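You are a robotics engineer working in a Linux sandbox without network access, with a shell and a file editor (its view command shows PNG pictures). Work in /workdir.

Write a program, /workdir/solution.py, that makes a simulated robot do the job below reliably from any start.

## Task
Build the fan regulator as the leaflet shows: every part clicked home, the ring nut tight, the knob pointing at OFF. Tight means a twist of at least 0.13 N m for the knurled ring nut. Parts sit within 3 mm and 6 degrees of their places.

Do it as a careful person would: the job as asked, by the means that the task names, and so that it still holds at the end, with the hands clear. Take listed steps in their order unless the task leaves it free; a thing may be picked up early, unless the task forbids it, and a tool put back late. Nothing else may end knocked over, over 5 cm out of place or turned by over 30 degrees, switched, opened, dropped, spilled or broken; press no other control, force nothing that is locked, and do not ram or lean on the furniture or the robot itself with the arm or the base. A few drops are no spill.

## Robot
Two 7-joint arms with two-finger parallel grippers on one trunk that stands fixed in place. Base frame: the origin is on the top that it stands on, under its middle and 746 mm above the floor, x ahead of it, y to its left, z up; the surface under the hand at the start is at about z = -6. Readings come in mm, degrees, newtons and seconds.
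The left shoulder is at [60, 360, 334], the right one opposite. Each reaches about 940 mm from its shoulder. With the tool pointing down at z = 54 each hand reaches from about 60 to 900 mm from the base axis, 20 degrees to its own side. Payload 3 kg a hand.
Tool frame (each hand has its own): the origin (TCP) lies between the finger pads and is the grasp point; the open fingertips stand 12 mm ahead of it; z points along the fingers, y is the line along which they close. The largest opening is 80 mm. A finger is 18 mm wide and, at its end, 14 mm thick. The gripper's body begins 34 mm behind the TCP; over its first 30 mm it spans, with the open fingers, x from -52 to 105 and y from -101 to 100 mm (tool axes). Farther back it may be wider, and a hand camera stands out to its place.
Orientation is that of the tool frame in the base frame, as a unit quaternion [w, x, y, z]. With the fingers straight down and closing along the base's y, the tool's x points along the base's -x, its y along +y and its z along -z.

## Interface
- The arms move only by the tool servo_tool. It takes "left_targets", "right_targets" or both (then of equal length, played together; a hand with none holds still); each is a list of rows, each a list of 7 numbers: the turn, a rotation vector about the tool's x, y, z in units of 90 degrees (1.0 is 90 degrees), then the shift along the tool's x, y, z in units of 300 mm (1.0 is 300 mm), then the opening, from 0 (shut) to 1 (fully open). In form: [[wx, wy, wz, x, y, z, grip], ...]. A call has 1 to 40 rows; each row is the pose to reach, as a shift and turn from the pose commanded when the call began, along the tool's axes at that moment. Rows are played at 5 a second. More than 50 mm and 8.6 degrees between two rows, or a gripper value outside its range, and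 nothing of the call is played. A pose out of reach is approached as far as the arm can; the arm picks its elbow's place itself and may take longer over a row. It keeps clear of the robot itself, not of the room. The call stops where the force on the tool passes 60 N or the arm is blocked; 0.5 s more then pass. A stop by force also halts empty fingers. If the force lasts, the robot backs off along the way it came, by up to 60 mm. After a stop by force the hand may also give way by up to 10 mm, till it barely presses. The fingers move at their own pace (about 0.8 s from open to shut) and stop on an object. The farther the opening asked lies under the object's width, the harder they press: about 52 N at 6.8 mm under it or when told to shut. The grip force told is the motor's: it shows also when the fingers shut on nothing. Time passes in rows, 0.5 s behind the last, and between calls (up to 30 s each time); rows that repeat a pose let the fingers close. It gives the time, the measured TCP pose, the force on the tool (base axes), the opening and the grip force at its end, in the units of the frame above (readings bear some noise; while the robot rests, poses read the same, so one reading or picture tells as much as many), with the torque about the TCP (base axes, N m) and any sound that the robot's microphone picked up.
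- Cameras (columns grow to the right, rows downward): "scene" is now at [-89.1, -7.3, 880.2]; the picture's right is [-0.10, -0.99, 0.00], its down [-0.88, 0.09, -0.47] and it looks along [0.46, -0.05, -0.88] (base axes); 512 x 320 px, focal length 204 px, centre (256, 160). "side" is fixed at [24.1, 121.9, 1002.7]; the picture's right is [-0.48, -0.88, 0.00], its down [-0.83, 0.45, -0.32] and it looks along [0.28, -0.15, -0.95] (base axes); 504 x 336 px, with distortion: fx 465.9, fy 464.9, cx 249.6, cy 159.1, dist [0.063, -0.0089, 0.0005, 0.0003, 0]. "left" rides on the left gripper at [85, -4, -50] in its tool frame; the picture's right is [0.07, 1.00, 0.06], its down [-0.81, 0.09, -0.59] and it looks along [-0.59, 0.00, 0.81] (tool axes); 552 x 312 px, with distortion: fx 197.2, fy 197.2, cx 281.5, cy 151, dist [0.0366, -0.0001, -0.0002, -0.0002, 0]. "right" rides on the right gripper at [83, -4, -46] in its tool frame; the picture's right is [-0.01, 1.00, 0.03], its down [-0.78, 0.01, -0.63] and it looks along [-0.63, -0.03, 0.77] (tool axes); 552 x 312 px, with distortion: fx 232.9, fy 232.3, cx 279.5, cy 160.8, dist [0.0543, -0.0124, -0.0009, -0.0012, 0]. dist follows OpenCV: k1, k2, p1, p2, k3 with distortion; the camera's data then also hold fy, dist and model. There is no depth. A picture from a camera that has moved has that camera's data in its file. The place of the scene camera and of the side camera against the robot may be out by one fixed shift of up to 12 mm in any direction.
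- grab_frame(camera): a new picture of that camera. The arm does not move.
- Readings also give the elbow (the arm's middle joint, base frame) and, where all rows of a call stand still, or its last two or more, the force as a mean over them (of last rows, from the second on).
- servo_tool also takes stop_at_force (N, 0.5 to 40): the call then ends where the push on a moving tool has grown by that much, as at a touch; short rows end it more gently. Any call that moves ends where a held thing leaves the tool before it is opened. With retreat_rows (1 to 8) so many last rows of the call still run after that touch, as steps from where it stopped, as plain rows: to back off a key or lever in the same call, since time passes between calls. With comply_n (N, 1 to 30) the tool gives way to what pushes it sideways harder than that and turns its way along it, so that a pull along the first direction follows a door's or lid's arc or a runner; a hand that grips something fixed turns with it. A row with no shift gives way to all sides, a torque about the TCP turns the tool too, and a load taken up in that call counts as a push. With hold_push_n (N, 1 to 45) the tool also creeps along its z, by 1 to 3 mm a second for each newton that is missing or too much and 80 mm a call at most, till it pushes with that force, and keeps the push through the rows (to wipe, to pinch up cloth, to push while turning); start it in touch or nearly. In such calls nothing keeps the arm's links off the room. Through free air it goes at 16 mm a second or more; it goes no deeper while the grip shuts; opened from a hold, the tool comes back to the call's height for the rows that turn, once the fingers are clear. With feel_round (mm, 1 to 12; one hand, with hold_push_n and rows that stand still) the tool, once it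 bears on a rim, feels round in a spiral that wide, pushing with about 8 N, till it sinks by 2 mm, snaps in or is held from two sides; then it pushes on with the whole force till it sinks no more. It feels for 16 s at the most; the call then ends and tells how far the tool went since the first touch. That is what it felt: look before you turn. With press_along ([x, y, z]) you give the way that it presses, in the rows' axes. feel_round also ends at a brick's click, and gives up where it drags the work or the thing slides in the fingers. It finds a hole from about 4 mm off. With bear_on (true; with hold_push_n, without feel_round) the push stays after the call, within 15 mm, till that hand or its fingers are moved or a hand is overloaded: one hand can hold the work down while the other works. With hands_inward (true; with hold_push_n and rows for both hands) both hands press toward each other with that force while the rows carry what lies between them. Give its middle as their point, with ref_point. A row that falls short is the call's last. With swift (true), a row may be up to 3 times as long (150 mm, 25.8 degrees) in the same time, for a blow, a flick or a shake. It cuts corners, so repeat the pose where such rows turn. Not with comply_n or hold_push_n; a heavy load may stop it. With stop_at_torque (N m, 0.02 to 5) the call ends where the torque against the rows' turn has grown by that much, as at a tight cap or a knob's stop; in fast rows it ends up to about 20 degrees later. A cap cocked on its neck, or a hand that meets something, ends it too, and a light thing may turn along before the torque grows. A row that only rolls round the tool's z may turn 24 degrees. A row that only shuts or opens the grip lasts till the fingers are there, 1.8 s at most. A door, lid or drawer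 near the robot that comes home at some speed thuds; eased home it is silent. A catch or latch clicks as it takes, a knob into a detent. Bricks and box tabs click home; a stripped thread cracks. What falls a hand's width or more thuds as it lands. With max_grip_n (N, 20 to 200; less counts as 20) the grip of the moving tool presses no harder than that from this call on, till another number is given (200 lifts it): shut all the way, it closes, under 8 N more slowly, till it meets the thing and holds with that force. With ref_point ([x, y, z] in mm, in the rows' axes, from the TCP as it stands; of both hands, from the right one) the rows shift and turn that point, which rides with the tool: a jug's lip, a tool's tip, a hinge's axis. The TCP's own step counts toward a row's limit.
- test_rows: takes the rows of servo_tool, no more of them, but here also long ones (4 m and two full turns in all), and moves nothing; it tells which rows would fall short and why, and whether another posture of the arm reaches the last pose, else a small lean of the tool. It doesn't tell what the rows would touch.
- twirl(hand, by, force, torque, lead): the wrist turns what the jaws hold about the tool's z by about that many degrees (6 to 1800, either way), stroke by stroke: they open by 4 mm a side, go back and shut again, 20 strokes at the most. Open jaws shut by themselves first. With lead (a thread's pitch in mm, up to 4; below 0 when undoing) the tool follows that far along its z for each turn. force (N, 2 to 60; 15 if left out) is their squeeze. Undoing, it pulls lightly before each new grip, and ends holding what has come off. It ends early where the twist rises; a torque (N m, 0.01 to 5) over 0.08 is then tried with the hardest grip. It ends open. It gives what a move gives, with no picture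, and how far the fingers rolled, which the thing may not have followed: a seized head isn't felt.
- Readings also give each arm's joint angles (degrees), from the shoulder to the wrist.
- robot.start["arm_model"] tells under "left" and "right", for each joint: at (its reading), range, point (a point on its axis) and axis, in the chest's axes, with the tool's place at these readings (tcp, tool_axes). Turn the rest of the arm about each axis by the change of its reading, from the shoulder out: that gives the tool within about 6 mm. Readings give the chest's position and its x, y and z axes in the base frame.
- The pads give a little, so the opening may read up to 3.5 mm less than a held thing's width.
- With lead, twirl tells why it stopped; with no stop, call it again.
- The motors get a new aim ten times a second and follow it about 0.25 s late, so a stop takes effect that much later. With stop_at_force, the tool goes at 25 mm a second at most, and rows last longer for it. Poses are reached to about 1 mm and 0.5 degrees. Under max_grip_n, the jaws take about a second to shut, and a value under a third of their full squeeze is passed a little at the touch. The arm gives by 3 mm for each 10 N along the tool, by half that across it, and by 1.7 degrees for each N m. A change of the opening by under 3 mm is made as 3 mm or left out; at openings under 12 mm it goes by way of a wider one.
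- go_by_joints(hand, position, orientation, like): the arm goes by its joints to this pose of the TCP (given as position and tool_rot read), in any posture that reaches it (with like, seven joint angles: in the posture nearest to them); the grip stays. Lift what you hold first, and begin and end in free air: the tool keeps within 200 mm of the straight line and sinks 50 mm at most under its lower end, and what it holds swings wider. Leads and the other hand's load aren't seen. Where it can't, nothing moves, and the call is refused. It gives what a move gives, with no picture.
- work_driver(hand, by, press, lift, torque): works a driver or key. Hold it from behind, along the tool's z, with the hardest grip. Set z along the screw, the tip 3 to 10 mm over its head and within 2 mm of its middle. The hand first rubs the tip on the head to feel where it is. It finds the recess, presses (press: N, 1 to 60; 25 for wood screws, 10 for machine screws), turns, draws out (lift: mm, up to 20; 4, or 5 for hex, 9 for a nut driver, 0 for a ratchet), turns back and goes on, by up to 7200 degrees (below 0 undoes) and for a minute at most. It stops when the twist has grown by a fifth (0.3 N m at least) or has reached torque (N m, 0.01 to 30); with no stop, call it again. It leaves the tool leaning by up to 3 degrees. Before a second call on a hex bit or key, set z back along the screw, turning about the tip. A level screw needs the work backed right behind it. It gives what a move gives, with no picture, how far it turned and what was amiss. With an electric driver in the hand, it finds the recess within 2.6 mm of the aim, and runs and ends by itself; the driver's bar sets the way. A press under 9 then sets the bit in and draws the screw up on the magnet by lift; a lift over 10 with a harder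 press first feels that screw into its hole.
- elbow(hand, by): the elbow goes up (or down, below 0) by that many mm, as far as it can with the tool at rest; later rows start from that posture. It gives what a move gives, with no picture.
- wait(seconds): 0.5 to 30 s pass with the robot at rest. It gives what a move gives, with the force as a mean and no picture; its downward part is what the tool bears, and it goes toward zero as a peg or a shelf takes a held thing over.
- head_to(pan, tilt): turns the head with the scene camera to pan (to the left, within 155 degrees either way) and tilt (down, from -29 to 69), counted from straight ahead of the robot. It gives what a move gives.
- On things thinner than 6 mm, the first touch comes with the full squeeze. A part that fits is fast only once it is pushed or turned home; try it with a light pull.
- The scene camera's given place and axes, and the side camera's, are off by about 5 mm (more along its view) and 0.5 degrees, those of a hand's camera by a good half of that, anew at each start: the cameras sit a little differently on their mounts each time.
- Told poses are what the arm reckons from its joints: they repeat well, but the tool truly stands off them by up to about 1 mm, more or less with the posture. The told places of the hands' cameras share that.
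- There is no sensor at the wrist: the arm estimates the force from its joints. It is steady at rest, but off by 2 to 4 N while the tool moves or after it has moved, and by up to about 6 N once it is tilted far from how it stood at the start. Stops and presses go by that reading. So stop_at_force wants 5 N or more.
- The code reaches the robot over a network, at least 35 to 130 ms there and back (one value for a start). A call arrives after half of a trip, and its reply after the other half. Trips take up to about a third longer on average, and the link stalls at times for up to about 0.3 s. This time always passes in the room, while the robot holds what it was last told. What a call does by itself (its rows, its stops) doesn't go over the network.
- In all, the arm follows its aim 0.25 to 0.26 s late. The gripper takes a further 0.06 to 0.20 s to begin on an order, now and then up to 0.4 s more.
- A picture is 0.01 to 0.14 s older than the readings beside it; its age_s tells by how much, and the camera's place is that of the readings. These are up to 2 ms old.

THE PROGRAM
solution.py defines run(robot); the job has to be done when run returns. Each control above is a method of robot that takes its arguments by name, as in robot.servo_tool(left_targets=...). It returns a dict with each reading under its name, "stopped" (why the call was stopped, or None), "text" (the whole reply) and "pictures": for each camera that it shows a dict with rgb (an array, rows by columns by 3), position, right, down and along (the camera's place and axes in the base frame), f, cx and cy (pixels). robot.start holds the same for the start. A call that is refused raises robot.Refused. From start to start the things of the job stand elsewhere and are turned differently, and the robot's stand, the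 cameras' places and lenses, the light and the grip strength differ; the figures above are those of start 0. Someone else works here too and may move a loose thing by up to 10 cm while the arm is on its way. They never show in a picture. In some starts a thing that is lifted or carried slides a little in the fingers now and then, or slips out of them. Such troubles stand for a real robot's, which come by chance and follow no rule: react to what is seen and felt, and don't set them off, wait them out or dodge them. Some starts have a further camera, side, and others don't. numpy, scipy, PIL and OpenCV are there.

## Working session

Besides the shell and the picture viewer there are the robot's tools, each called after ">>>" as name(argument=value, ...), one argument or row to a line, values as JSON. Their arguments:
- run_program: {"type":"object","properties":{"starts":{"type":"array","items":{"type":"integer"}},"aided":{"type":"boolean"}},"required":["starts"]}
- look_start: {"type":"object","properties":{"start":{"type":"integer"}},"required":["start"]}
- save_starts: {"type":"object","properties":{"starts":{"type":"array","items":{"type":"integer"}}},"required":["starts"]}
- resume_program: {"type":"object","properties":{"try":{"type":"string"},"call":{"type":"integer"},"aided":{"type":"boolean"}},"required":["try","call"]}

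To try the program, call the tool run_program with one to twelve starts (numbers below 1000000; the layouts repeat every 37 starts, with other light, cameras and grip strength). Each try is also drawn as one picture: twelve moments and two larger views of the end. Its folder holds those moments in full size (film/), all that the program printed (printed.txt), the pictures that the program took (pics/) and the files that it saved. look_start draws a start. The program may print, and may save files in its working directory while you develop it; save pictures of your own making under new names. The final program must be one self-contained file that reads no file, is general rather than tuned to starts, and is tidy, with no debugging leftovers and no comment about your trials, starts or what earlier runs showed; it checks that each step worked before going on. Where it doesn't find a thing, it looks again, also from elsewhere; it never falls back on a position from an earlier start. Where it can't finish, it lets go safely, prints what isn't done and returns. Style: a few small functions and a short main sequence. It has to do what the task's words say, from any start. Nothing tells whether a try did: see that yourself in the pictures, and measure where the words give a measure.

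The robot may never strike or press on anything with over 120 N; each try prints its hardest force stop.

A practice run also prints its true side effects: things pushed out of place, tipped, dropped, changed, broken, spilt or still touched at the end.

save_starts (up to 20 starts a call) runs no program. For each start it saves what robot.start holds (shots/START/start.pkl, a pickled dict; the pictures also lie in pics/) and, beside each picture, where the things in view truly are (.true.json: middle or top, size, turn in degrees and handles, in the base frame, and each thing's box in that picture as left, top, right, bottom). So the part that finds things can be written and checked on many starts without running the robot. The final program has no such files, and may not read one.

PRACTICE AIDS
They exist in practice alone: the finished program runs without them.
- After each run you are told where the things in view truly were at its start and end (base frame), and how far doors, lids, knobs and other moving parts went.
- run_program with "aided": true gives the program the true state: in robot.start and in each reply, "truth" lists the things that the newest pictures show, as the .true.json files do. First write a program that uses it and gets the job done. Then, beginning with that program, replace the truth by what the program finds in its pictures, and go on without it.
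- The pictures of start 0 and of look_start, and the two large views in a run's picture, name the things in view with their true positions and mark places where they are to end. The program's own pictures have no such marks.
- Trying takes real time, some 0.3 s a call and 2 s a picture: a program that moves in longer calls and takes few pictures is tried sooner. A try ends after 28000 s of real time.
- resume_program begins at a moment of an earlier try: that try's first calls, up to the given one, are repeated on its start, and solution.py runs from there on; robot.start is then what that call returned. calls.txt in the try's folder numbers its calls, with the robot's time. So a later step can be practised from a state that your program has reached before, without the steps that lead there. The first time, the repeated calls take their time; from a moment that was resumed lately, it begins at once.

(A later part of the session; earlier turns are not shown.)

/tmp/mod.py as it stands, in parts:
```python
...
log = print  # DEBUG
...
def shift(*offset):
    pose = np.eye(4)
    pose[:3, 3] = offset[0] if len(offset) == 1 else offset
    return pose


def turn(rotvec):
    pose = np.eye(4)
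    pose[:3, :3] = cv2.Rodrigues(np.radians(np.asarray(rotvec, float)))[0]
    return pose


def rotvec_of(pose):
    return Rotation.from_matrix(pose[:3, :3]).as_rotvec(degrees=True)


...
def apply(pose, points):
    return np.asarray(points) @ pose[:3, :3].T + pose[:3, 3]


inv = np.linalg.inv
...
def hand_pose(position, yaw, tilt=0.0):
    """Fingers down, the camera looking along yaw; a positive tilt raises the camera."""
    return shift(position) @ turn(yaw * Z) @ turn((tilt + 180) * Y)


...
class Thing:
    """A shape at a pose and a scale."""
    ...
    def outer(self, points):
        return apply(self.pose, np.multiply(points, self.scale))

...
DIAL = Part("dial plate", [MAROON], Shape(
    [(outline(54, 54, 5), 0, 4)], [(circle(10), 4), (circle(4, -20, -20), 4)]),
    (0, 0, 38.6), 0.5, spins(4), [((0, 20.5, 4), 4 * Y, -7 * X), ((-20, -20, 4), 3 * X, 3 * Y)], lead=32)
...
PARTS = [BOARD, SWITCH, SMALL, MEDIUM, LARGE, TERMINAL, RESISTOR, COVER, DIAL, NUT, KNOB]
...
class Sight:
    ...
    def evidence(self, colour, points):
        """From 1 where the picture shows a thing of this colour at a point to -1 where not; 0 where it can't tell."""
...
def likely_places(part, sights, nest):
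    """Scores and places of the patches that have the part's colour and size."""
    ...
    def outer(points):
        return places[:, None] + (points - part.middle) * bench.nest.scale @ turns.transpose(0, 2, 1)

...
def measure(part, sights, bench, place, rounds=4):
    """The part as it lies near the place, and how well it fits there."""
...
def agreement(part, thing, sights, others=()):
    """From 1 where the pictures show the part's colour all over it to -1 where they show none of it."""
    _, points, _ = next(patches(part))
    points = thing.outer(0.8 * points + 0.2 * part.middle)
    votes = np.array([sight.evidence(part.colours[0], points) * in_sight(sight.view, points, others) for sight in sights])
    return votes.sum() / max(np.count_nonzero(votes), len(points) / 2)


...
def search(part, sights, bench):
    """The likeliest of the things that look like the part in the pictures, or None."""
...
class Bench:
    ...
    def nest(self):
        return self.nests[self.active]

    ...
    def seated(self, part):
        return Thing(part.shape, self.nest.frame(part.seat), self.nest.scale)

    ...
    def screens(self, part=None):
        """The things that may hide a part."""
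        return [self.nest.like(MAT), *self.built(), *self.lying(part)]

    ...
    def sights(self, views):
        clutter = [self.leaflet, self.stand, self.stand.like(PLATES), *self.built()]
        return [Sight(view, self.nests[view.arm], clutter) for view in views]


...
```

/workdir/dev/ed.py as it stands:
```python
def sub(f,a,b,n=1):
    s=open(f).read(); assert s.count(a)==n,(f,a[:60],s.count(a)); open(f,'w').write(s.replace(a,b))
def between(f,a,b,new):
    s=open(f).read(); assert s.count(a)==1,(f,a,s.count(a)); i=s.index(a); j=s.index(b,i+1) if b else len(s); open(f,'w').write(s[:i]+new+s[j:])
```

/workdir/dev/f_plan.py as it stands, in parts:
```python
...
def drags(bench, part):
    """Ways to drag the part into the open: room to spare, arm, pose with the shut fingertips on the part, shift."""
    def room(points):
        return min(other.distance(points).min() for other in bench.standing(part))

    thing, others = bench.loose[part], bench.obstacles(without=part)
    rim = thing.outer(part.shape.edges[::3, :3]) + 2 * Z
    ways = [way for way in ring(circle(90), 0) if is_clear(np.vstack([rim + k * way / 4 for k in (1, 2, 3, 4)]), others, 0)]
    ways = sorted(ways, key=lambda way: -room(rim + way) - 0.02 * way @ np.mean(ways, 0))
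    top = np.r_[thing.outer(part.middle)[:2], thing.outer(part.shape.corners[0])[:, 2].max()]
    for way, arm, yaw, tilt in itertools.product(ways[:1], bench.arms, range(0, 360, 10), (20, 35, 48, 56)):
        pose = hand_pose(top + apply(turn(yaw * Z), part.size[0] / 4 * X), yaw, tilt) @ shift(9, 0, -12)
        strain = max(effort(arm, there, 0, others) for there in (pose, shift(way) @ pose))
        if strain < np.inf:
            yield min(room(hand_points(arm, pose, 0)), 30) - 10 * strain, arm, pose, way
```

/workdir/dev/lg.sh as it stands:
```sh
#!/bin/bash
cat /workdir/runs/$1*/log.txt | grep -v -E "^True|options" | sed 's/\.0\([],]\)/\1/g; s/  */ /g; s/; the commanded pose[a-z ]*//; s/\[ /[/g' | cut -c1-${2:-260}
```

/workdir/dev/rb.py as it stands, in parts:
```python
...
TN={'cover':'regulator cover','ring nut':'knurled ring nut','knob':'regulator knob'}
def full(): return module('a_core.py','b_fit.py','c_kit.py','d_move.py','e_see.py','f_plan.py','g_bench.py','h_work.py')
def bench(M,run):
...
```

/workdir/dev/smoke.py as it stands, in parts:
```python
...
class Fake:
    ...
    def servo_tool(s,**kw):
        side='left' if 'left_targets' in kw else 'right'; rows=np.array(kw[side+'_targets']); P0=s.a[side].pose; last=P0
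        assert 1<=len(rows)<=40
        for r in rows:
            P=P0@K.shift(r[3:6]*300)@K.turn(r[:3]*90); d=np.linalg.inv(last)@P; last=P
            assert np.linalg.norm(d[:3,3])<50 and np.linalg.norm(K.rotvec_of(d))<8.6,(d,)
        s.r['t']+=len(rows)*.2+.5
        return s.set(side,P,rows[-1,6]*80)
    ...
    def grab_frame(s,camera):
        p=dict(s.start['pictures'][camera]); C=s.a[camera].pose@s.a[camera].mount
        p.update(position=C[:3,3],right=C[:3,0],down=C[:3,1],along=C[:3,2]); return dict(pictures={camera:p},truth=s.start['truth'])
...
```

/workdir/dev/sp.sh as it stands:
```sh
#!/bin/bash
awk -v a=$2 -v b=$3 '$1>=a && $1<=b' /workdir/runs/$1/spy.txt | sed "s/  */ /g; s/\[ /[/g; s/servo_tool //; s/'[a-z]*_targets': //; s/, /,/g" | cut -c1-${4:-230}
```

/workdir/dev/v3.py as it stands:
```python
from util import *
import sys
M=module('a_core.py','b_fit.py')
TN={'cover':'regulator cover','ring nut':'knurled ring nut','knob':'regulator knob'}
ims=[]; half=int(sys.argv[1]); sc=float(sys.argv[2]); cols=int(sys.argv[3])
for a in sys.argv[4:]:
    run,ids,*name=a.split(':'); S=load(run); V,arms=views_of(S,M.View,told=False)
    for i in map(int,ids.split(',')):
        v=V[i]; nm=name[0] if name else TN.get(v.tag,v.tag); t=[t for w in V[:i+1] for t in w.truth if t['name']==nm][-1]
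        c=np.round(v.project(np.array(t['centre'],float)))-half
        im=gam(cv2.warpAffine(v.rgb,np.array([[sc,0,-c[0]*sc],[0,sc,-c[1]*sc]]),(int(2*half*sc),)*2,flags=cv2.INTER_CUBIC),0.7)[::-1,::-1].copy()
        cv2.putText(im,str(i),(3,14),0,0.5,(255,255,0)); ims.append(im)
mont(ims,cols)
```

```bash
cd /workdir/dev && for r in 030_start6 030_start18 023_start10 030_start2 030_start4; do echo == $r; ./lg.sh $r 200 | grep -v " short " | sed -n '/^rotary switch/,/^small cap/p' | tail -7;  ./lg.sh $r 200 | grep -v " short " | sed -n '/^cover/,/twirl/p' | grep -E "touch|press|inspect"; done
```

```text
== 030_start6
 host 1 q0.88/0.88 [-0.2 -0.1] [0.]
 touch [0.3 -0.6 -0.7] [-0.9 1.8 2.4] snap 34 err [-1.4 0. -1. ] tilt 0/1 yaw 0
 press snap
 host 3 q0.72/0.72 [0.6 0.1] [-0.2]
 inspect 35 q0.53/0.54 [-0.3 -0.6 -0.1] [-0.6 -0.8 0.3] snap err [-1. -0.1 -1.1] tilt 1/0 yaw 0
 FITTED seated
small capacitor t329 call 197
 touch [-0.2 -0.1 13.3] [-1.5 0.5 1.7] 113 err [-0.6 0.1 -14.7] tilt 0/1 yaw 0
 touch [0.1 0. 1.3] [-0.9 0.5 1.9] 114 err [-0.6 0.1 -2.7] tilt 0/1 yaw 0
 press 42.3/5 42.0/32 40.9/38 snap
 inspect 115 q0.82/0.82 [0.1 0.7 0. ] [-0.1 0.1 0.1] snap err [-0.5 0.7 -0.7] tilt 0/0 yaw 0
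 touch [-0.2 0.3 0. ] [0.3 1.7 0.5] 122 err [-0.5 -0.3 -0.9] tilt 0/1 yaw 0
 press 54.3/4 54.2/16 54.1/23 NO CLICK
 inspect 123 q0.72/0.72 [-0.1 0. -0.5] [1.3 1.8 0.5] err [-0.6 -0.2 -1.4] tilt 2/0 yaw 1
 touch [0.5 0.2 9.8] [-0.9 -1.3 3. ] pop 130 err [1.4 0.8 -8.9] tilt 0/0 yaw -138
== 030_start18
 host 1 q0.88/0.88 [0.2 -0.1] [-0.]
 touch [-0.2 0.2 1.2] [-0.2 0.1 1.8] 35 err [-0.5 -0.4 -1.8] tilt 0/0 yaw -0
 press 42.6/6 42.2/23 41.5/27 snap
 host 3 q0.80/0.80 [0.4 0.8] [0.2]
 inspect 36 q0.58/0.58 [0. -0.2 -0.6] [0.1 -0.2 -0. ] snap err [-0.1 -0.6 -0.5] tilt 0/0 yaw -0
 FITTED seated
small capacitor t380 call 219
 touch [-0.2 -0.2 -0.1] [-0.4 -0.6 0.1] snap 152 err [0.6 -0. -0.9] tilt 0/0 yaw -0
 press snap
 inspect 153 q0.86/0.86 [-0.2 0.1 -0.4] [0.1 -0.1 0.4] snap err [0.4 0. -1.3] tilt 0/0 yaw 0
 touch [-0.1 0. 0.2] [-0.3 -0.5 0.7] 160 err [0.3 -0. -0.8] tilt 0/0 yaw 0
 press 58.3/5 58.2/16 58.2/22 NO CLICK
 inspect 161 q0.78/0.78 [0.3 0.1 -0.3] [0.1 -0. 0. ] err [0.1 -0.4 -1.1] tilt 0/0 yaw 0
 touch [0.1 0.1 10.1] [-2.3 1.1 0.4] pop 168 err [-0. 0.9 -9.3] tilt 0/0 yaw 117
== 023_start10
 host 1 q0.90/0.90 [0.2 -0.1] [-0.]
 touch [-0.5 -0. 1.2] [-0.2 -0.1 3.4] 35 err [-0.3 1.1 -1.4] tilt 0/0 yaw -0
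 press 44.5/5 44.4/12 43.4/18 snap
 host 3 q0.77/0.77 [0.3 0.2] [-0.]
 inspect 36 q0.59/0.59 [-0. -0.1 -0.8] [-0. 0.2 0.1] snap err [-0.1 1.1 -1.2] tilt 0/0 yaw -0
 FITTED seated
small capacitor t315 call 201
 touch [0.5 -0.6 -0.4] [-1.3 0. 1.1] snap 124 err [0.8 -0.1 -0.5] tilt 0/0 yaw -0
 press snap
 inspect 125 q0.71/0.71 [-0.4 0. -0.5] [-0.1 0.3 0.2] snap err [-0.5 -0.1 -0.9] tilt 0/0 yaw -0
 touch [0.9 -0.4 0.7] [1.3 0.5 1.7] 132 err [0.4 0.4 -0.9] tilt 0/0 yaw -0
 press 56.4/6 56.3/15 56.2/20 NO CLICK
 inspect 133 q0.77/0.77 [-0.5 -0.3 -0.6] [-0.1 -0.2 0. ] err [-0.1 -0. -0.5] tilt 0/0 yaw -0
 touch [0.1 0.5 10.1] [-0.5 1.1 3.4] 143 err [-0.6 0.3 -10.1] tilt 0/0 yaw -16
== 030_start2
 host 1 q0.91/0.91 [-0.3 0.3] [-0.1]
 touch [0.6 0.1 1.4] [-0.2 -1.5 0.4] 35 err [-0.1 0.7 -1.2] tilt 0/0 yaw -180
 press 42.1/6 41.8/19 41.0/26 snap
 host 3 q0.76/0.76 [0.4 -0.4] [-0.1]
 inspect 36 q0.67/0.67 [0. 0.1 -0.8] [-0.1 0.1 0.2] snap err [0.3 0.4 -1. ] tilt 0/0 yaw -180
 FITTED seated
small capacitor t380 call 211
 touch [1.1 -0.4 13.8] [-0.3 0.6 1. ] 113 err [0.5 1.1 -14.4] tilt 0/0 yaw -0
 touch [-0.1 -0.4 1. ] [-0.4 -0.7 1.3] 114 err [0.5 1.1 -1.4] tilt 0/0 yaw -0
 press 45.3/6 44.9/34 44.1/41 snap
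 inspect 115 q0.84/0.84 [0.4 -0.5 -0.1] [-0.1 0.1 0.1] snap err [-0. 0.6 -0.5] tilt 0/0 yaw -0
 touch [0.3 -0.3 0.1] [0.4 -0.4 1. ] 122 err [-0. 0.6 -0.1] tilt 0/0 yaw -0
 press 58.0/6 57.9/19 57.9/28 NO CLICK
 inspect 123 q0.72/0.72 [-0.3 0.9 -0.3] [-0.1 -2. -0. ] err [-0. 1.4 -0.3] tilt 2/0 yaw -0
 touch [0.1 0. 9.2] [0.7 -0.8 0.6] 130 err [0.2 0.5 -8.4] tilt 0/0 yaw -13
== 030_start4
 host 1 q0.86/0.86 [0.2 0.2] [-0.1]
 touch [-0.7 0. 1.5] [-0.3 -0.2 2.8] 38 err [0.8 -0.3 -0.3] tilt 0/0 yaw -180
 press 40.5/7 39.9/39 39.0/43 snap
 host 3 q0.72/0.72 [0.8 1. ] [-0.1]
 inspect 39 q0.53/0.53 [-0.1 -0.1 -0.7] [-0.2 -0.1 0. ] snap err [0.6 -0.3 -0. ] tilt 0/0 yaw -180
 FITTED seated
small capacitor t367 call 218
 touch [-0.5 -0.2 2.3] [-0.3 -0.5 1.2] 111 err [0.9 -0.1 -2. ] tilt 0/0 yaw 1
 press 42.8/4 42.3/29 41.4/34 snap
 inspect 112 q0.79/0.79 [-0.1 0.3 -0.1] [0.2 -0.1 0.1] snap err [0.8 0.3 -0.1] tilt 0/0 yaw -0
 touch [0.1 0.2 0.4] [-2.4 1.6 1.8] 119 err [-0.2 0.3 0.1] tilt 0/0 yaw -0
 press 54.0/7 54.0/15 54.0/21 NO CLICK
 inspect 120 q0.78/0.80 [-0.4 0. -0.3] [-0.2 -0.3 0.4] err [-0.2 -0. -0.2] tilt 0/0 yaw 0
 touch [-0.3 -0.4 9.1] [-1.3 -0.8 3.2] 130 err [1. -0.1 -8.8] tilt 0/0 yaw -133
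```

```bash
cd /workdir/dev && cat > n2.py <<'E'
import re,glob,sys,numpy as np
np.set_printoptions(precision=1,suppress=True)
for d in sorted(sum([glob.glob('/workdir/runs/%s*'%a) for a in sys.argv[1:]],[])):
    L=open(d+'/spy.txt').read().splitlines(); I=[i for i,l in enumerate(L) if ' twirl ' in l]
    if not I: continue
    def P(l): a=re.findall(r'\[[-\d., ]+\]',l); return [np.array(eval(x)) for x in a[:4]]
    p0=P(L[I[0]-1]); log=open(d+'/log.txt').read(); nut=log[log.index('\nring nut t'):]
    t=re.search(r'touch (\[.*?\])',nut).group(1); tl=re.findall(r'locate.*tilt \d+/(\d+)',nut[:nut.index('touch')])
    print(d.split('/')[-1],L[I[0]].split()[3],'q4 %d q6 %d'%(p0[3][3],p0[3][5]),re.sub(' +',' ',t),tl[-1:],'POP'*('pop' in L[I[0]-1]),'drift',*['%.1f/%.1f%s'%(np.hypot(*(P(L[i])[0]-P(L[i-1])[0])[:2]),(P(L[i])[0]-P(L[i-1])[0])[2],'P'*('pop' in L[i])) for i in I[:9]])
E
python n2.py 019 02 030
```

```text
019_start0 l q4 142 q6 20 [-0.3 0.34 10.25] ['0']  drift 1.5/-4.5 0.4/-4.2 0.2/-0.8
019_start1 l q4 129 q6 26 [-0.38 -0.23 10.01] ['0']  drift 1.1/-5.1 0.4/-2.7 0.6/-0.3Traceback (most recent call last):
  File "/workdir/dev/n2.py", line 4, in <module>
    L=open(d+'/spy.txt').read().splitlines(); I=[i for i,l in enumerate(L) if ' twirl ' in l]
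      ~~~~^^^^^^^^^^^^^^
FileNotFoundError: [Errno 2] No such file or directory: '/workdir/runs/020_start1/spy.txt'
```

```bash
cd /workdir/dev && python n2.py 019 021 022 023 030; grep pop ../runs/019_start1/spy.txt | cut -c1-400;  grep -B3 -A3 pop ../runs/019_start1/log.txt | cut -c1-200 | head -20
```

```text
019_start0 l q4 142 q6 20 [-0.3 0.34 10.25] ['0']  drift 1.5/-4.5 0.4/-4.2 0.2/-0.8
019_start1 l q4 129 q6 26 [-0.38 -0.23 10.01] ['0']  drift 1.1/-5.1 0.4/-2.7 0.6/-0.3
447 t682 servo_tool r {'right_targets': 2} [355.4, -60.2, 53.9] [-9.8, 4.5, 27.9] [0.07, -0.14, -0.15] 0.0 39.0 [36, 16, 8, 151, -7, 13, -47]  {'heard': 'pop'}
  host q0.85 [0.05 0.07 0.  ] [-0.05]
  touch [-0.18 -0.01  2.65] [ 1.3 -0.1 -1. ]  71 err [-0.   2.3 -3.7] tilt 0/2 yaw -180
  press 45.6/4 45.6/12 45.7/18 45.7/26 45.7/32 45.6/40 45.4/46 45.0/54 NO CLICK
  press 55.2/3 55.0/12 54.9/18 54.8/26 53.9/28 49.6/24 49.5/32 49.5/38 49.4/47 pop
  SEATED large capacitor 72 q0.57 [0.13 0.21 1.01] [  -0.18   -0.36 -179.39] pop err [-0.  -0.7 -0.7] tilt 0/90 yaw 0
terminal block t692 call 456
 locate ['l73', 'l74', 'l75'] q0.75 a0.95 err [ 0.2 -0.4 -1.3] tilt 90/90
 picked left tilt 25->50 cost -3.3  w 17.8/18.9 [-2.1  1.9 -0.3] t726Traceback (most recent call last):
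  File "/workdir/dev/n2.py", line 4, in <module>
    L=open(d+'/spy.txt').read().splitlines(); I=[i for i,l in enumerate(L) if ' twirl ' in l]
      ~~~~^^^^^^^^^^^^^^
FileNotFoundError: [Errno 2] No such file or directory: '/workdir/runs/021_start1/spy.txt'
```

```bash
cd /workdir/dev && python n2.py 023 030; ls -d ../runs/0* | tr '\n' ' ' | sed 's#../runs/##g' | cut -c1-900
```

```text
023_start10 l q4 147 q6 18 [ 0.1 0.5 10.1] ['0']  drift 1.8/-2.3 1.4/-0.3P 1.4/-1.7 0.0/0.0
023_start11 l q4 147 q6 18 [ 0.1 -0.5 9.3] ['0']  drift 0.8/-3.4 0.9/-3.4 0.7/-0.3 0.2/-0.1
023_start12 l q4 146 q6 18 [ 0.5 -0.1 10.8] ['0']  drift 1.5/-2.6 0.8/-2.9 1.1/-3.1 0.5/-0.1
023_start13 l q4 150 q6 16 [ 0.4 -0.3 7.9] ['0']  drift 1.4/-4.0 0.4/-3.2 1.1/-0.5 0.7/0.1
023_start3 l q4 149 q6 17 [-0. -0.2 7.8] ['0']  drift 0.4/-4.5 1.2/-4.1 0.3/-0.1
023_start7 l q4 149 q6 17 [-0.2 0.3 9. ] ['180']  drift 1.4/-3.4 0.6/-3.5 0.1/-2.3 0.2/-0.1
023_start9 l q4 155 q6 14 [-0.5 0.1 10.1] ['0']  drift 0.9/-2.0 0.3/-3.8 0.7/0.0 0.3/0.0
030_start10 l q4 147 q6 18 [ 0.2 -0.3 10.2] ['0']  drift 0.9/-1.6 1.3/-1.1 0.8/-1.2 1.8/-1.0 1.6/-2.3 1.5/0.2 0.2/0.7
030_start14 l q4 156 q6 15 [ 0.4 -0. 11.2] ['0']  drift 1.3/-2.5 2.1/-2.2 1.6/-2.7 1.4/-2.4 1.6/-2.0 1.4/-2.5 0.8/-0.6
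030_start15 r q4 144 q6 19 [-0.3 -0.5 10.3] ['0']  drift 0.3/-1.7 0.2/-1.5 1.9/-1.4 1.1/-1.8 1.1/-1.9 0.4/-0.8 0.7/0.2
030_start16 l q4 154 q6 15 [-0.5 -0.6 10.3] ['0']  drift 0.4/-1.9 1.0/-2.0 1.3/-2.6 0.9/-1.4 0.4/-2.2 1.0/-0.5 0.2/-0.6
030_start17 l q4 166 q6 9 [ 0.5 -0.2 10.6] ['0']  drift 0.2/-1.5 0.5/-0.4 0.7/-1.0 1.3/-2.1 1.1/-1.5 1.0/-0.5 0.2/-0.1
030_start18 l q4 156 q6 15 [ 0.1 0.1 10.1] ['0'] POP drift 0.6/-2.4 1.2/-2.1 1.4/-1.3 2.4/-2.2 3.1/-2.0 0.2/0.3 0.4/-0.2
030_start19 l q4 146 q6 18 [0.3 0.1 9.9] ['0']  drift 0.5/-2.3 1.1/-1.7 1.4/-1.9 1.3/-1.9 1.2/-1.5 0.6/-0.2
030_start2 l q4 155 q6 15 [0.1 0. 9.2] ['0']  drift 0.3/-1.4 1.0/-1.5 0.7/-2.6 1.1/-2.2 1.6/-1.1 0.5/-0.2
030_start4 r q4 139 q6 22 [-0.3 -0.4 9.1] ['0']  drift 0.4/-1.3 0.4/-1.2 1.3/-1.2 0.2/-1.6 0.4/-2.4 1.2/-0.7
030_start5 l q4 142 q6 20 [-0.9 -0.1 7.8] ['0']  drift 1.2/-1.9 0.5/-1.0 1.6/-1.9 0.6/-2.0 0.1/-0.1
030_start6 l q4 171 q6 7 [0.5 0.2 9.8] ['0'] POP drift 3.3/1.5 3.6/1.9 3.7/-0.3 2.9/0.1 4.0/1.8 4.1/1.1P 2.4/2.1 0.8/0.8P 0.6/0.4
003_start0 004_start0 005_start0 006_start13 006_start17 006_start3 006_start7 007_start0 008_start0 009_start0 010_start0 011_start0 012_start0 013_start0 014_start0 015_start0 016_start0 017_start12 017_start15 017_start19 017_start22 017_start23 017_start27 017_start30 017_start35 017_start36 017_start37 017_start40 017_start8 018_start15 018_start4 019_start0 019_start1 020_start1 021_start1 022_start1 023_start10 023_start11 023_start12 023_start13 023_start14 023_start2 023_start3 023_start4 023_start5 023_start6 023_start7 023_start9 024_start18 025_start18 026_start16 026_start18 026_start4 026_start8 027_start16 027_start8 028_start8 029_start7 029_start8 030_start10 030_start14 030_start15 030_start16 030_start17 030_start18 030_start19 030_start2 030_start4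 030_start5 030_start6 030_start8 
```

```bash
cd /workdir/dev && ./lg.sh 030_start10 200 | grep -v " short " | sed -n '/^dial plate/,/^ring nut/p' | head -24; ./lg.sh 030_start8 200 | grep -v -E " short |stock knob|ELBOW|untwist|host" | sed -n '/^ring nut/,/^knob/p' | head -60
```

```text
dial plate t1084 call 639
 locate ['l114', 'l116'] q0.68 a0.76 err [-0.5 -0.3 -0.3] tilt 0/0 yaw -0
 picked left tilt 0->0 cost -7.6 FINAL w 52.0/53.2 t1109 call 652
 stopped stopped in row 17 (left hand): the held thing left the tool[329.5 5.2 93.4] [38.7 11.3 12.9 147.7 -7.5 21.3 -116.4]
 FAILED the arm was stopped on its way t1115 call 655
 put down [0.1 -0.38 0.16] [1.5 2.3 2.4] 0.0
 host 3 q0.67/0.67 [0.1 -0.1] [0.]
 untwist left [44. -14. -25. 69. -7. 124. 17.] 
 stock knob [0.62, 0.03, 0.04, 0.04] err [-0.3 -0.1 -0.6] tilt 0/0 yaw 0
 stock dial plate [] none
 stock ring nut [0.66, 0.33] err [0.2 -0. -0.6] tilt 0/0 yaw -161
 FAILED the dial plate is not in sight t1171 call 699
 host 3 q0.68/0.68 [0.1 -0.1] [0.]
 stock knob [0.54, 0.05, 0.04, 0.08] err [-0.6 -0.2 -0.7] tilt 0/0 yaw -0
 stock dial plate [] none
 stock ring nut [0.7, 0.18, 0.15] err [0.2 0.4 0.3] tilt 0/0 yaw -77
 FAILED the dial plate is not in sight t1226 call 743
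 host 3 q0.69/0.69 [-0. 0.2] [0.]
 untwist left [-29. -15. 28. 69. 8. 124. 3.] UNWIND ODD [1.5 -2.2 7.7 48.2 0.8 133.8 9.9]
 stock knob [0.63, -0.02, 0.05, 0.05] err [-0.3 -0.4 -0.4] tilt 0/0 yaw 2
 stock dial plate [] none
 stock ring nut [0.7, 0.17, 0.31] err [0.2 0.1 -0.1] tilt 0/0 yaw 83
 FAILED the dial plate is not in sight t1285 call 790
 host 3 q0.65/0.65 [0.1 -0.2] [0.]
ring nut t1462 call 954
 locate ['l184', 'l186'] q0.70 a0.78 err [-0.3 0.5 0.6] tilt 0/0 yaw 141
 PARK BY JOINTS left [101.9 -213.4 88.7] [129.9 35.2 -46.4 127.3 106.8 42.2 26.1]
 DRAG right [-31.82 31.82 0. ] [0.05 -0.28 -0. ] [-0.6 0. 2.2] 187
 dragged [-31.65 32.02 -1.6 ] [0.6 -0.1 0.7] 188 [[106, -250, -6], -87, 0, [-9, -2]]
 locate ['l189', 'l191'] q0.33 a0.59 err [-0.5 1.3 4.3] tilt 76/0
 FAILED the ring nut is not where it seemed to be t1550 call 999
 PARK BY JOINTS left [72.4 -182.1 86.8] [25.6 45.8 60.6 141.3 28.6 -14.5 64.8]
 stock ring nut [0.19, 0.58, 0.12, 0.09] err [0.4 0.6 0.8] tilt 0/0 yaw 92
 locate ['r203', 'r205'] q0.80 a0.80 err [0.1 0.5 0.6] tilt 0/0 yaw -109
 DRAG right [-11.65 43.47 0. ] [0.21 -0.48 -0.09] [-0.5 -0.9 2.4] 206
 dragged [-11.29 43.32 -1.29] [0.6 -1.3 1.7] 207 [[105, -250, -6], -87, 0, [-9, -2]]
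 locate ['l208', 'l210'] q0.31 a0.62 err [3.1 3.5 5.1] tilt 88/0
 FAILED the ring nut is not where it seemed to be t1721 call 1103
 stock ring nut [0.18, 0.7, 0.1, 0.09] err [1.1 0.8 1.6] tilt 0/0 yaw -134
 locate ['r222', 'r224'] q0.77 a0.81 err [0.5 0.4 0.5] tilt 0/0 yaw -24
 DRAG right [-11.65 43.47 0. ] [0.09 0. 0.11] [0.8 1.2 2.3] 225
 dragged [-12.31 43.4 -1.19] [0.3 -0.3 1.9] 226 [[105, -250, -6], -87, 0, [-9, -2]]
 locate ['l227', 'l229'] q0.29 a0.59 err [3.5 4.6 6.7] tilt 85/0
 lower stopped [-0.38 -0.6 32.25] [-0.5 -0.1 0.9] None 230
 FAILED the hand met something on its way down t1950 call 1202
 stock ring nut [0.17, 0.61, 0.13, 0.05] err [0.4 0.8 1.6] tilt 0/0 yaw -24
 locate ['l242', 'l244'] q0.72 a0.78 err [-0.1 0.5 0.6] tilt 0/0 yaw -88
 DRAG right [-11.65 43.47 0. ] [0.13 -0.95 -0. ] [-0.5 -0.7 3.3] 245
 dragged [-11.97 43.55 -1.4 ] [0.8 -1. 0.9] 246 [[104, -250, -6], -87, 0, [-9, -2]]
 locate ['l247', 'l249'] q0.31 a0.63 err [2.2 2.8 4.1] tilt 88/0
 FAILED no way to take the ring nut was found t2117 call 1290
 stock ring nut [0.17, 0.53, 0.11, 0.09] err [1. 0.6 1.5] tilt 0/0 yaw -135
 locate ['r261', 'r263'] q0.78 a0.80 err [0.6 0.1 0.2] tilt 0/0 yaw -64
 DRAG right [0. 45. 0.] [0.32 -0.28 0.21] [1.3 0.6 2.7] 264
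 dragged [0.12 44.82 -1.49] [1. -1. 2.3] 265 [[104, -250, -6], -87, 0, [-9, -2]]
 stopped stopped in row 30 (left hand): the arm was blocked (arm near the other arm)[133.7 -211.2 177. ] [46.1 20.9 37.6 120.5 -18.2 44.3 8.2]
 FAILED the arm was stopped on its way t2270 call 1367
 stock ring nut [0.18, 0.67, 0.12, 0.09] err [0.7 0.6 1. ] tilt 0/0 yaw 79
 locate ['r277', 'r279'] q0.77 a0.78 err [0.8 0.3 0.6] tilt 0/0 yaw 91
 DRAG right [-11.65 43.47 0. ] [0.44 -0.03 0.01] [-0.1 0.8 1.8] 280
 dragged [-11.46 44.07 -1.29] [0.8 -1.1 1. ] 281 [[104, -250, -6], -87, 0, [-9, -2]]
 locate ['l282', 'l284'] q0.23 a0.41 err [4.6 6.3 10.2] tilt 77/0
 FAILED the ring nut is not where it seemed to be t2419 call 1462
GAVE UP ring nut
knob t2420 call 1463
```

```bash
cd /workdir/dev && n=$(grep -n "stop_at_force': 20" ../runs/030_start8/spy.txt | head -2 | cut -d: -f2 | cut -d' ' -f1); for k in $n; do ./sp.sh 030_start8 $((k-5)) $k 200; echo; done; k=$(grep "stop_at_force': 20" ../runs/029_start8/spy.txt | cut -d' ' -f1); ./sp.sh 029_start8 $((k-5)) $k 200; python v3.py 45 3 4 030_start8:187,188,189,190,191,206 030_start10:117,118
```

```text
974 t1510 r {8,'stop_at_force': 8} [108.7,-239.5,16.5] [0.6,0.5,1.9] [-0.14,0.01,0.11] 0.0 37.7 [39,26,26,161,-25,56,15] 
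975 t1510 r {1} [108.7,-239.6,16.7] [0.4,0.6,1.9] [-0.16,-0.01,0.12] 0.0 37.6 [39,26,26,161,-25,56,15] 
976 t1512 r {4,'stop_at_force': 6} [108.6,-240.1,12.1] [-0.6,0.0,2.2] [-0.15,-0.1,0.09] 0.0 37.7 [39,28,26,160,-26,55,15] stopped in row 4 (right hand): the force on the tool changed by as much as was
978 t1513 r {1} [108.7,-239.8,12.1] [-0.4,0.0,6.7] [-0.19,-0.08,0.08] 0.0 37.4 [39,28,26,160,-26,56,15] 
979 t1515 r {10,'stop_at_force': 20} [76.9,-207.8,10.5] [0.6,-0.1,0.7] [-0.16,-0.01,-0.02] 0.0 37.1 [42,30,30,156,-21,57,18] 

1075 t1667 r {1} [108.1,-238.3,17.2] [1.3,-0.2,2.0] [-0.1,0.14,0.03] 0.0 38.2 [42,25,24,161,-23,55,14] 
1076 t1667 r {1} [108.1,-238.8,17.1] [1.1,0.0,1.9] [-0.12,0.13,0.01] 0.0 37.7 [42,25,24,161,-23,55,14] 
1077 t1669 r {5,'stop_at_force': 6} [108.2,-239.3,12.0] [-0.5,-0.9,2.4] [-0.06,0.03,0.14] 0.0 37.6 [42,27,23,160,-24,55,14] stopped in row 4 (right hand): the force on the tool changed by as much as w
1079 t1670 r {1} [108.3,-239.2,12.0] [-0.6,0.7,12.5] [-0.29,0.06,0.17] 0.0 37.7 [42,27,23,160,-24,55,14] 
1080 t1672 r {10,'stop_at_force': 20} [96.7,-195.5,10.8] [0.6,-1.3,1.7] [-0.02,-0.07,0.09] 0.0 37.4 [45,29,26,154,-20,59,15] 

105 t177 r {1} [108.3,-240.6,17.2] [-2.3,0.1,0.5] [0.08,-0.15,0.36] 0.0 36.2 [47,24,21,161,-21,54,12] 
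106 t178 r {1} [109.2,-240.2,17.0] [-2.3,0.1,0.2] [0.0,-0.13,0.36] 0.0 36.1 [46,25,21,161,-21,55,11] 
107 t179 r {5,'stop_at_force': 6} [109.5,-239.7,12.1] [-2.0,0.2,0.4] [-0.12,-0.12,0.33] 0.0 35.7 [47,26,20,160,-21,54,12] stopped in row 5 (right hand): the force on the tool changed by as much as was
109 t180 r {1} [109.6,-239.5,12.1] [-1.8,-0.1,3.9] [-0.12,-0.12,0.33] 0.0 35.7 [47,26,20,160,-21,54,12] 
110 t183 r {10,'stop_at_force': 20} [77.0,-207.5,12.0] [-0.6,0.1,5.1] [-0.02,-0.24,0.27] 0.0 36.0 [49,28,25,157,-16,56,14] 
```

View /workdir/dev/m.png

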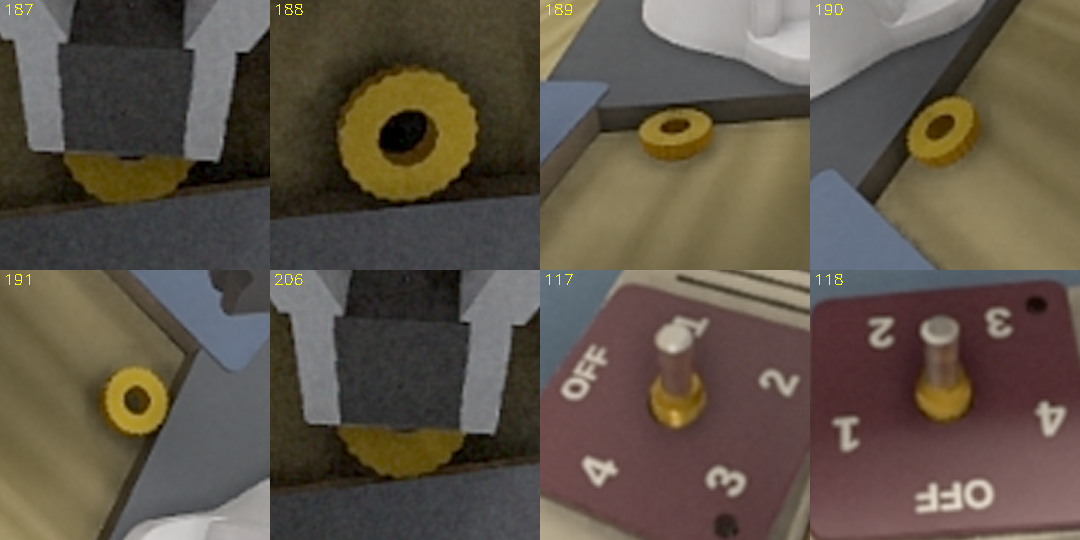

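```bash
cd /workdir/dev && export OMP_NUM_THREADS=1 && python - <<'E'
from ed import *
sub('f_plan.py',"hand_pose(top + apply(turn(yaw * Z), part.size[0] / 4 * X), yaw, tilt) @ shift(9, 0, -12)","hand_pose(top, yaw, tilt) @ shift(9, 0, -12)")
E
cat > s1.py <<'E'
from rb import *
M=full(); V,survey,B=bench(M,'030_start10'); B.walls=[M.Thing(M.WALLS,B.nest.pose)]
np.set_printoptions(precision=2,suppress=True)
B.fitted=M.PARTS[:8]; B.active=B.arms[1]
for vs in (V[120:128],V[117:128],V[117:120]):
    S=B.sights(vs)
    print([(round(s,2),p) for s,p in M.likely_places(M.DIAL,S,B.nest)])
    p=B.seated(M.DIAL).outer(M.DIAL.middle)
    th,q=M.measure(M.DIAL,S,B,p); print(q,th.position-p,M.rotvec_of(M.inv(B.nest.pose)@th.pose),M.agreement(M.DIAL,th,S,B.screens(M.DIAL)))
    print([np.round(s.evidence(M.MAROON,p+np.array([[15,0,2],[-15,0,2],[0,15,2]])),1) for s in S])
E
python s1.py
```

```text
[]
0.7835924679907811 [-0.13  0.12 -0.23] [-4.04  0.62 -3.94] 0.3111418173582113
[array([0., 0., 0.], dtype=float32), array([0., 0., 0.], dtype=float32), array([0.4, 0.4, 0.4], dtype=float32), array([0.4, 0.4, 0.4], dtype=float32), array([0., 0., 0.], dtype=float32), array([0.4, 0.4, 0.4], dtype=float32), array([0.4, 0.4, 0.4], dtype=float32), array([0.4, 0. , 0. ], dtype=float32)]
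[]
0.6657026371530135 [ 0.   -0.18 -0.38] [-3.88  0.33 -4.08] 0.27699051616347836
[array([0.4, 0.4, 0.4], dtype=float32), array([ 0.4, -1. ,  0.4], dtype=float32), array([0.4, 0.4, 0.4], dtype=float32), array([0., 0., 0.], dtype=float32), array([0., 0., 0.], dtype=float32), array([0.4, 0.4, 0.4], dtype=float32), array([0.4, 0.4, 0.4], dtype=float32), array([0., 0., 0.], dtype=float32), array([0.4, 0.4, 0.4], dtype=float32), array([0.4, 0.4, 0.4], dtype=float32), array([0.4, 0. , 0. ], dtype=float32)]
[]
0.5914515814849395 [ 0.06 -0.36 -0.39] [-3.9   0.5  -4.25] 0.2266660286514361
[array([0.4, 0.4, 0.4], dtype=float32), array([ 0.4, -1. ,  0.4], dtype=float32), array([0.4, 0.4, 0.4], dtype=float32)]
```

```bash
cd /workdir/dev && cat > i1.py <<'E'
import re,glob,sys,numpy as np,collections
np.set_printoptions(precision=1,suppress=True,linewidth=250)
R=collections.defaultdict(list)
for d in sorted(sum([glob.glob('/workdir/runs/%s*'%a) for a in sys.argv[1:]],[])):
    part=None
    for l in open(d+'/log.txt'):
        m=re.match(r'^([a-z ]+) t\d+ call',l)
        if m and l[0]!=' ': part=m.group(1)
        m=re.match(r'  inspect \d+ q([\d.]+)/([\d.]+) \[(.*?)\] \[(.*?)\]',l)
        if m:
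            p=np.array(m.group(3).split(),float); r=np.array(m.group(4).split(),float)
            R[part].append([float(m.group(1)),np.hypot(*p[:2]),p[2],np.hypot(*r[:2]),abs(r[2])])
for k,v in R.items():
    v=np.sort(np.array(v),0); print('%-17s n%d'%(k,len(v)),'q',v[:2,0]*100,'xy',v[-3:,1],'z',v[:2,2],v[-3:,2],'tilt',v[-4:,3],'yaw',v[-4:,4])
E
python i1.py 023 030; python st.py 030 2>&1 | cut -c1-250 | head -40
```

```text
circuit board     n24 q [76. 80.] xy [1.  1.1 1.2] z [-0.4 -0.3] [0.1 0.1 0.1] tilt [0.2 0.3 0.3 0.5] yaw [0.3 0.3 0.4 0.4]
rotary switch     n24 q [52. 53.] xy [0.3 0.6 0.7] z [-1.2 -1.1] [-0.5 -0.3 -0.1] tilt [0.5 0.7 0.8 1. ] yaw [0.3 0.3 0.6 0.9]
small capacitor   n24 q [61. 64.] xy [0.2 0.3 0.4] z [-0.9 -0.6] [-0.  -0.   0.3] tilt [1.  1.1 1.1 1.3] yaw [1.2 1.5 1.8 2.1]
medium capacitor  n24 q [63. 68.] xy [0.2 0.4 0.4] z [-0.8 -0.7] [-0.1 -0.   0.3] tilt [1.1 1.2 1.2 1.2] yaw [0.9 0.9 1.3 1.4]
large capacitor   n24 q [57. 63.] xy [0.4 0.4 0.4] z [-0.7 -0.6] [-0.  -0.   0.1] tilt [1.4 1.4 1.5 1.6] yaw [0.6 0.8 1.  1.4]
terminal block    n24 q [56. 57.] xy [0.3 0.3 0.4] z [0. 0.] [0.7 0.7 0.9] tilt [1.  1.2 1.4 1.5] yaw [0.9 0.9 1.  1. ]
ceramic resistor  n24 q [75. 76.] xy [0.4 0.5 0.6] z [-1.  -0.9] [-0.2 -0.   0.1] tilt [1.  1.1 1.1 1.7] yaw [0.4 0.5 0.6 1. ]
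cover             n24 q [71. 74.] xy [0.9 1.  1. ] z [-0.5 -0.5] [ 0. -0.  0.] tilt [0.3 0.3 0.4 0.5] yaw [0.3 0.3 0.4 0.4]
dial plate        n23 q [62. 64.] xy [0.6 0.7 0.9] z [-0.8 -0.6] [-0.2 -0.2  0. ] tilt [2.1 2.1 2.2 2.4] yaw [0.4 0.5 0.5 1.1]
ring nut          n18 q [55. 56.] xy [0.3 0.3 0.8] z [-1.   0.3] [1.6 1.9 3. ] tilt [0.9 0.9 1.3 5.4] yaw [2.5 3.5 3.5 4.8]
knob              n20 q [41. 45.] xy [0.3 0.4 1. ] z [-0.9 -0.7] [0.2 0.7 3.7] tilt [0. 0. 0. 0.] yaw [1.5 1.9 2.  3.5]
circuit  locate q 0.68 0.80 0.91 | locate a 0.26 0.86 0.90 | load q 0.62 0.79 0.85 | load z -0.41 0.30 0.62 | inspect q 0.76 0.86 0.90 | inspect z -0.40 -0.25 0.10
    touch 1.4 1.0 1.4 1.5 1.1 0.8 1.0 1.0 1.1 1.0 0.7 1.6 | press 26 14 18 30 41 29 16 38 40 12 21 39
rotary s locate q 0.43 0.55 0.70 | locate a 0.36 0.93 1.00 | load q 0.34 0.45 0.52 | load z -0.66 0.09 0.65 | inspect q 0.53 0.59 0.67 | inspect z -1.10 -0.75 -0.10
    touch 1.7 1.2 1.5 2.0 1.3 1.2 1.3 1.4 1.5 1.3 -0.7 2.1 | press 18 30 43 11 48 27 29 26 43 29 0 12
small ca locate q 0.00 0.76 0.91 | locate a 0.00 0.92 1.00 | load q 0.63 0.72 0.76 | load z -0.91 0.33 0.91 | inspect q 0.61 0.72 0.79 | inspect z -0.50 -0.40 -0.20
    touch -0.3 -0.5 -0.3 0.4 0.8 1.1 -0.2 -0.6 1.0 -0.7 -0.7 2.0 | press 0 0 0 0 6 17 4 0 25 0 6 14
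medium c locate q 0.00 0.74 0.87 | locate a 0.00 0.81 1.00 | load q 0.57 0.66 0.71 | load z -0.30 0.08 0.91 | inspect q 0.63 0.76 0.84 | inspect z -0.70 -0.40 0.30
    touch -0.0 1.1 0.1 0.3 0.9 1.0 -0.1 -0.1 #4:[3.5, 1.0]..2->1.0 -0.5 -1.0 1.3 | press 0 13 0 0 13 14 0 0 18 0 0 16
large ca locate q 0.00 0.78 0.90 | locate a 0.00 0.80 1.00 | load q 0.55 0.66 0.83 | load z -0.40 0.18 1.23 | inspect q 0.63 0.74 0.83 | inspect z -0.70 -0.30 0.10
    touch -0.1 0.4 0.0 #16:[3.8, 3.8, 0.9]..3->0.9 1.7 0.7 0.1 0.2 1.3 0.5 #6:[2.4, 2.5, 2.4]..8->0.0 1.6 | press 2 0 6 17 26 28 5 5 27 7 11 46
terminal locate q 0.00 0.69 0.77 | locate a 0.00 0.98 1.00 | load q 0.47 0.57 0.64 | load z -0.72 0.10 1.78 | inspect q 0.57 0.71 0.75 | inspect z 0.10 0.60 0.70
    touch 0.5 0.5 0.4 -0.1 1.1 0.0 -0.2 0.6 1.8 1.0 0.4 1.8 | press 0 0 0 0 12 0 0 0 19 24 11 14
ceramic  locate q 0.68 0.82 0.91 | locate a 0.28 0.85 1.00 | load q 0.50 0.65 0.72 | load z -0.38 0.38 1.69 | inspect q 0.76 0.84 0.87 | inspect z -0.80 -0.45 0.00
    touch 1.1 0.9 0.2 1.8 0.7 0.7 -0.3 1.7 1.1 0.6 0.2 0.8 | press 17 20 0 20 15 22 0 13 21 17 16 12
cover locate q 0.70 0.80 0.88 | locate a 0.57 0.84 0.93 | load q 0.48 0.78 0.83 | load z -0.47 -0.04 0.32 | inspect q 0.76 0.81 0.86 | inspect z -0.50 -0.25 0.00
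    touch 0.8 #14:[2.8, -0.2]..2->-0.2 0.9 1.2 0.9 -0.1 1.0 #2:[13.8, 1.0]..2->1.0 2.3 1.2 #6:[13.3, 1.3]..2->1.3 1.2 | press 0 0 26 17 9 0 10 41 34 26 38 12
dial pla locate q 0.61 0.69 0.72 | locate a 0.76 0.88 0.95 | load q 0.48 0.63 0.69 | load z -1.09 -0.15 2.24 | inspect q 0.62 0.74 0.86 | inspect z -0.50 -0.40 -0.30
    touch 0.4 0.1 0.5 -0.1 0.2 #19:[2.4, 0.4]..2->0.4 0.1 0.4 -0.0 0.0 1.4 | press 22! 26! 27! 25! 22! 26! 28! 21! 27! 23! 20!
ring nut locate q 0.16 0.69 0.93 | locate a 0.33 0.81 1.00 | load q 0.53 0.63 0.71 | load z -0.78 -0.33 0.30 | inspect q 0.58 0.66 0.83 | inspect z 0.30 0.90 3.00
    touch 10.2 11.2 10.3 10.3 10.6 10.1 9.9 9.2 9.1 7.8 9.8 | press 51 52
knob locate q 0.10 0.44 0.67 | locate a 0.26 0.56 0.96 | load q 0.59 0.65 0.76 | load z -0.39 0.45 0.95 | inspect q 0.41 0.52 0.65 | inspect z -0.90 -0.35 3.70
    touch 1.1 1.4 #15:[9.8, 0.8]..2->0.8 1.6 1.2 #18:[11.7, 11.5, 1.0]..3->1.0 #19:[11.2, 1.5]..2->1.5 #2:[10.8, 1.1]..2->1.1 1.1 0.8 #6:[13.2, 12.9, 12.4]..21->4.3 #6:[14.7, 14.8, 14.8]..21->4.4 #6:[15.5, 15.2, 4.9]..10->3.8 2.1 | press 19 6 16 18 2
```

```bash
cd /workdir/dev && cat > x_nut.py <<'E'
import numpy as np
def show(tag,r):
    print(tag,'t%.1f'%r['t'],r['left_position'],r['left_contact_force'],r['left_moment'],r['left_width'],r['left_grip_force'],(r['stopped'] or '')[:60],r.get('heard'))
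def truth(robot):
    r=robot.grab_frame(camera='left'); print('   ',[(t['name'][-6:],t['centre'],t['yaw'],t['tilt']) for t in r['truth'] if t['name'] in('knurled ring nut','rotary switch','regulator cover')],r.get('heard'))
def down(robot,dz,n,grip=0,**kw):
    r=robot.servo_tool(left_targets=[[0,0,0,0,0,dz*(k+1)/n/300,grip] for k in range(n)],**kw); show('down %.1f'%dz,r); return r
def run(robot):
    show('start',robot.start); truth(robot)
    down(robot,13,5)
    for k in range(12):
        r=down(robot,0.8,1); truth(robot)
        if r['left_contact_force'][2]>9: break
E
cp x_nut.py ../solution.py
```

```text
(no output)
```

>>> resume_program(
  try="030_start18",
  call=940,
  aided=true,
)

```text
start 18: the program ran to its end; ended at 1582 s after 24 calls; force stops 0; side effects: fr nut is still touched; picture: runs/031_start18/film.png
truly, at the start (base frame, mm): dial plate middle [372.0, -157.0, 22.0], turned 165.0 degrees; circuit board middle [458.0, 314.0, 23.0], turned 89.0 degrees; rotary switch middle [397.0, 345.0, 21.0], turned -51.0 degrees; large capacitor middle [513.0, 368.0, 14.0], turned 147.0 degrees; medium capacitor middle [338.0, 163.0, 13.0], turned 75.0 degrees; small capacitor middle [461.0, 80.0, 12.0], turned -108.0 degrees; ceramic resistor middle [228.0, -71.0, 13.0], turned -3.0 degrees; terminal block middle [306.0, 184.0, 13.0], turned -137.0 degrees; regulator cover middle [368.0, -19.0, 25.0], turned 79.0 degrees; knurled ring nut middle [162.0, -205.0, 1.0], turned 96.0 degrees; regulator knob middle [222.0, -26.0, 17.0], turned 42.0 degrees; fan regulator leaflet middle [618.0, 58.0, 130.0], turned -100.0 degrees; regulator base middle [380.0, 122.0, 18.0], turned -102.0 degrees; regulator kit board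 middle [371.0, 124.0, 8.0], turned -102.0 degrees; yellow link lead middle [413.0, 611.0, -1.0]
truly, at the end (base frame, mm): dial plate middle [382.0, 123.0, 48.0], turned -101.0 degrees; circuit board middle [382.0, 123.0, 23.0], turned -102.0 degrees; rotary switch middle [382.0, 123.0, 46.0], turned -102.0 degrees; large capacitor middle [387.0, 148.0, 31.0], turned 78.0 degrees; medium capacitor middle [391.0, 165.0, 30.0], turned -102.0 degrees; small capacitor middle [377.0, 100.0, 29.0], turned 77.0 degrees; ceramic resistor middle [374.0, 88.0, 30.0], turned 78.0 degrees; terminal block middle [371.0, 76.0, 30.0], turned -102.0 degrees; regulator cover middle [382.0, 123.0, 33.0], turned -102.0 degrees; knurled ring nut middle [382.0, 123.0, 63.0], turned 141.0 degrees; regulator knob middle [222.0, -26.0, 17.0], turned 42.0 degrees; regulator base middle [382.0, 123.0, 18.0], turned -102.0 degrees; regulator kit board middle [371.0, 124.0, 8.0], turned -102.0 degrees; fan regulator leaflet middle [618.0, 58.0, 130.0], turned -100.0 degrees
witch', [381.0, 123.0, 46.0], -102.0, 0), (' cover', [381.0, 123.0, 33.0], -102.0, 0), ('ng nut', [382.0, 123.0, 67.0], 141.0, 1)] None
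down 0.8 t1574.1 [381.9, 123.3, 76.4] [-1.4, 1.5, 0.7] [-0.16, -0.2, -0.13] 20.8 68.3  None
    [('switch', [381.0, 123.0, 46.0], -102.0, 0), (' cover', [381.0, 123.0, 33.0], -102.0, 0), ('ng nut', [382.0, 123.0, 66.0], 141.0, 1)] None
down 0.8 t1575.0 [382.3, 123.1, 75.8] [-2.3, -0.2, 0.1] [0.17, -0.23, -0.04] 20.8 68.3  None
    [('switch', [381.0, 123.0, 46.0], -102.0, 0), (' cover', [381.0, 123.0, 33.0], -102.0, 0), ('ng nut', [382.0, 123.0, 65.0], 141.0, 1)] None
down 0.8 t1575.8 [382.2, 123.1, 75.8] [-2.3, -0.2, 0.1] [0.17, -0.24, -0.04] 20.8 67.9  None
    [('switch', [381.0, 123.0, 46.0], -102.0, 0), (' cover', [381.0, 123.0, 33.0], -102.0, 0), ('ng nut', [382.0, 123.0, 65.0], 141.0, 1)] None
down 0.8 t1576.6 [381.9, 123.1, 74.3] [-2.2, 1.8, -1.7] [-0.01, -0.01, -0.08] 20.8 68.5  None
    [('switch', [382.0, 123.0, 47.0], -102.0, 1), (' cover', [382.0, 123.0, 33.0], -102.0, 1), ('ng nut', [382.0, 123.0, 63.0], 141.0, 1)] None
down 0.8 t1577.5 [381.8, 123.0, 74.1] [-2.3, 1.4, -0.8] [0.03, -0.03, -0.07] 20.8 68.2  None
    [('switch', [382.0, 123.0, 47.0], -102.0, 0), (' cover', [382.0, 123.0, 33.0], -102.0, 0), ('ng nut', [382.0, 123.0, 63.0], 141.0, 0)] None
down 0.8 t1578.3 [381.7, 123.0, 73.9] [-2.9, 1.1, 2.6] [0.16, -0.09, -0.09] 20.8 68.0  None
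    [('switch', [382.0, 123.0, 47.0], -102.0, 0), (' cover', [382.0, 123.0, 33.0], -102.0, 0), ('ng nut', [382.0, 123.0, 63.0], 141.0, 0)] None
down 0.8 t1579.1 [381.6, 123.0, 73.8] [-3.6, 1.8, 6.1] [0.18, -0.09, -0.1] 20.8 67.9  None
    [('switch', [382.0, 123.0, 46.0], -102.0, 0), (' cover', [382.0, 123.0, 33.0], -102.0, 0), ('ng nut', [382.0, 123.0, 63.0], 141.0, 0)] None
down 0.8 t1580.0 [381.6, 123.0, 73.8] [-3.4, 1.6, 6.0] [0.18, -0.11, -0.1] 20.8 68.1  None
    [('switch', [382.0, 123.0, 46.0], -102.0, 0), (' cover', [382.0, 123.0, 33.0], -102.0, 0), ('ng nut', [382.0, 123.0, 63.0], 141.0, 0)] None
down 0.8 t1580.8 [381.6, 123.0, 73.8] [-4.7, 2.3, 8.1] [0.13, -0.03, -0.11] 20.8 68.1  None
    [('switch', [382.0, 123.0, 46.0], -102.0, 0), (' cover', [382.0, 123.0, 33.0], -102.0, 0), ('ng nut', [382.0, 123.0, 63.0], 141.0, 0)] None
down 0.8 t1581.6 [381.7, 123.0, 73.8] [-5.7, 2.9, 11.1] [0.15, -0.02, -0.11] 20.8 68.3  None
    [('switch', [382.0, 123.0, 46.0], -102.0, 0), (' cover', [382.0, 123.0, 33.0], -102.0, 0), ('ng nut', [382.0, 123.0, 63.0], 141.0, 0)] None
```

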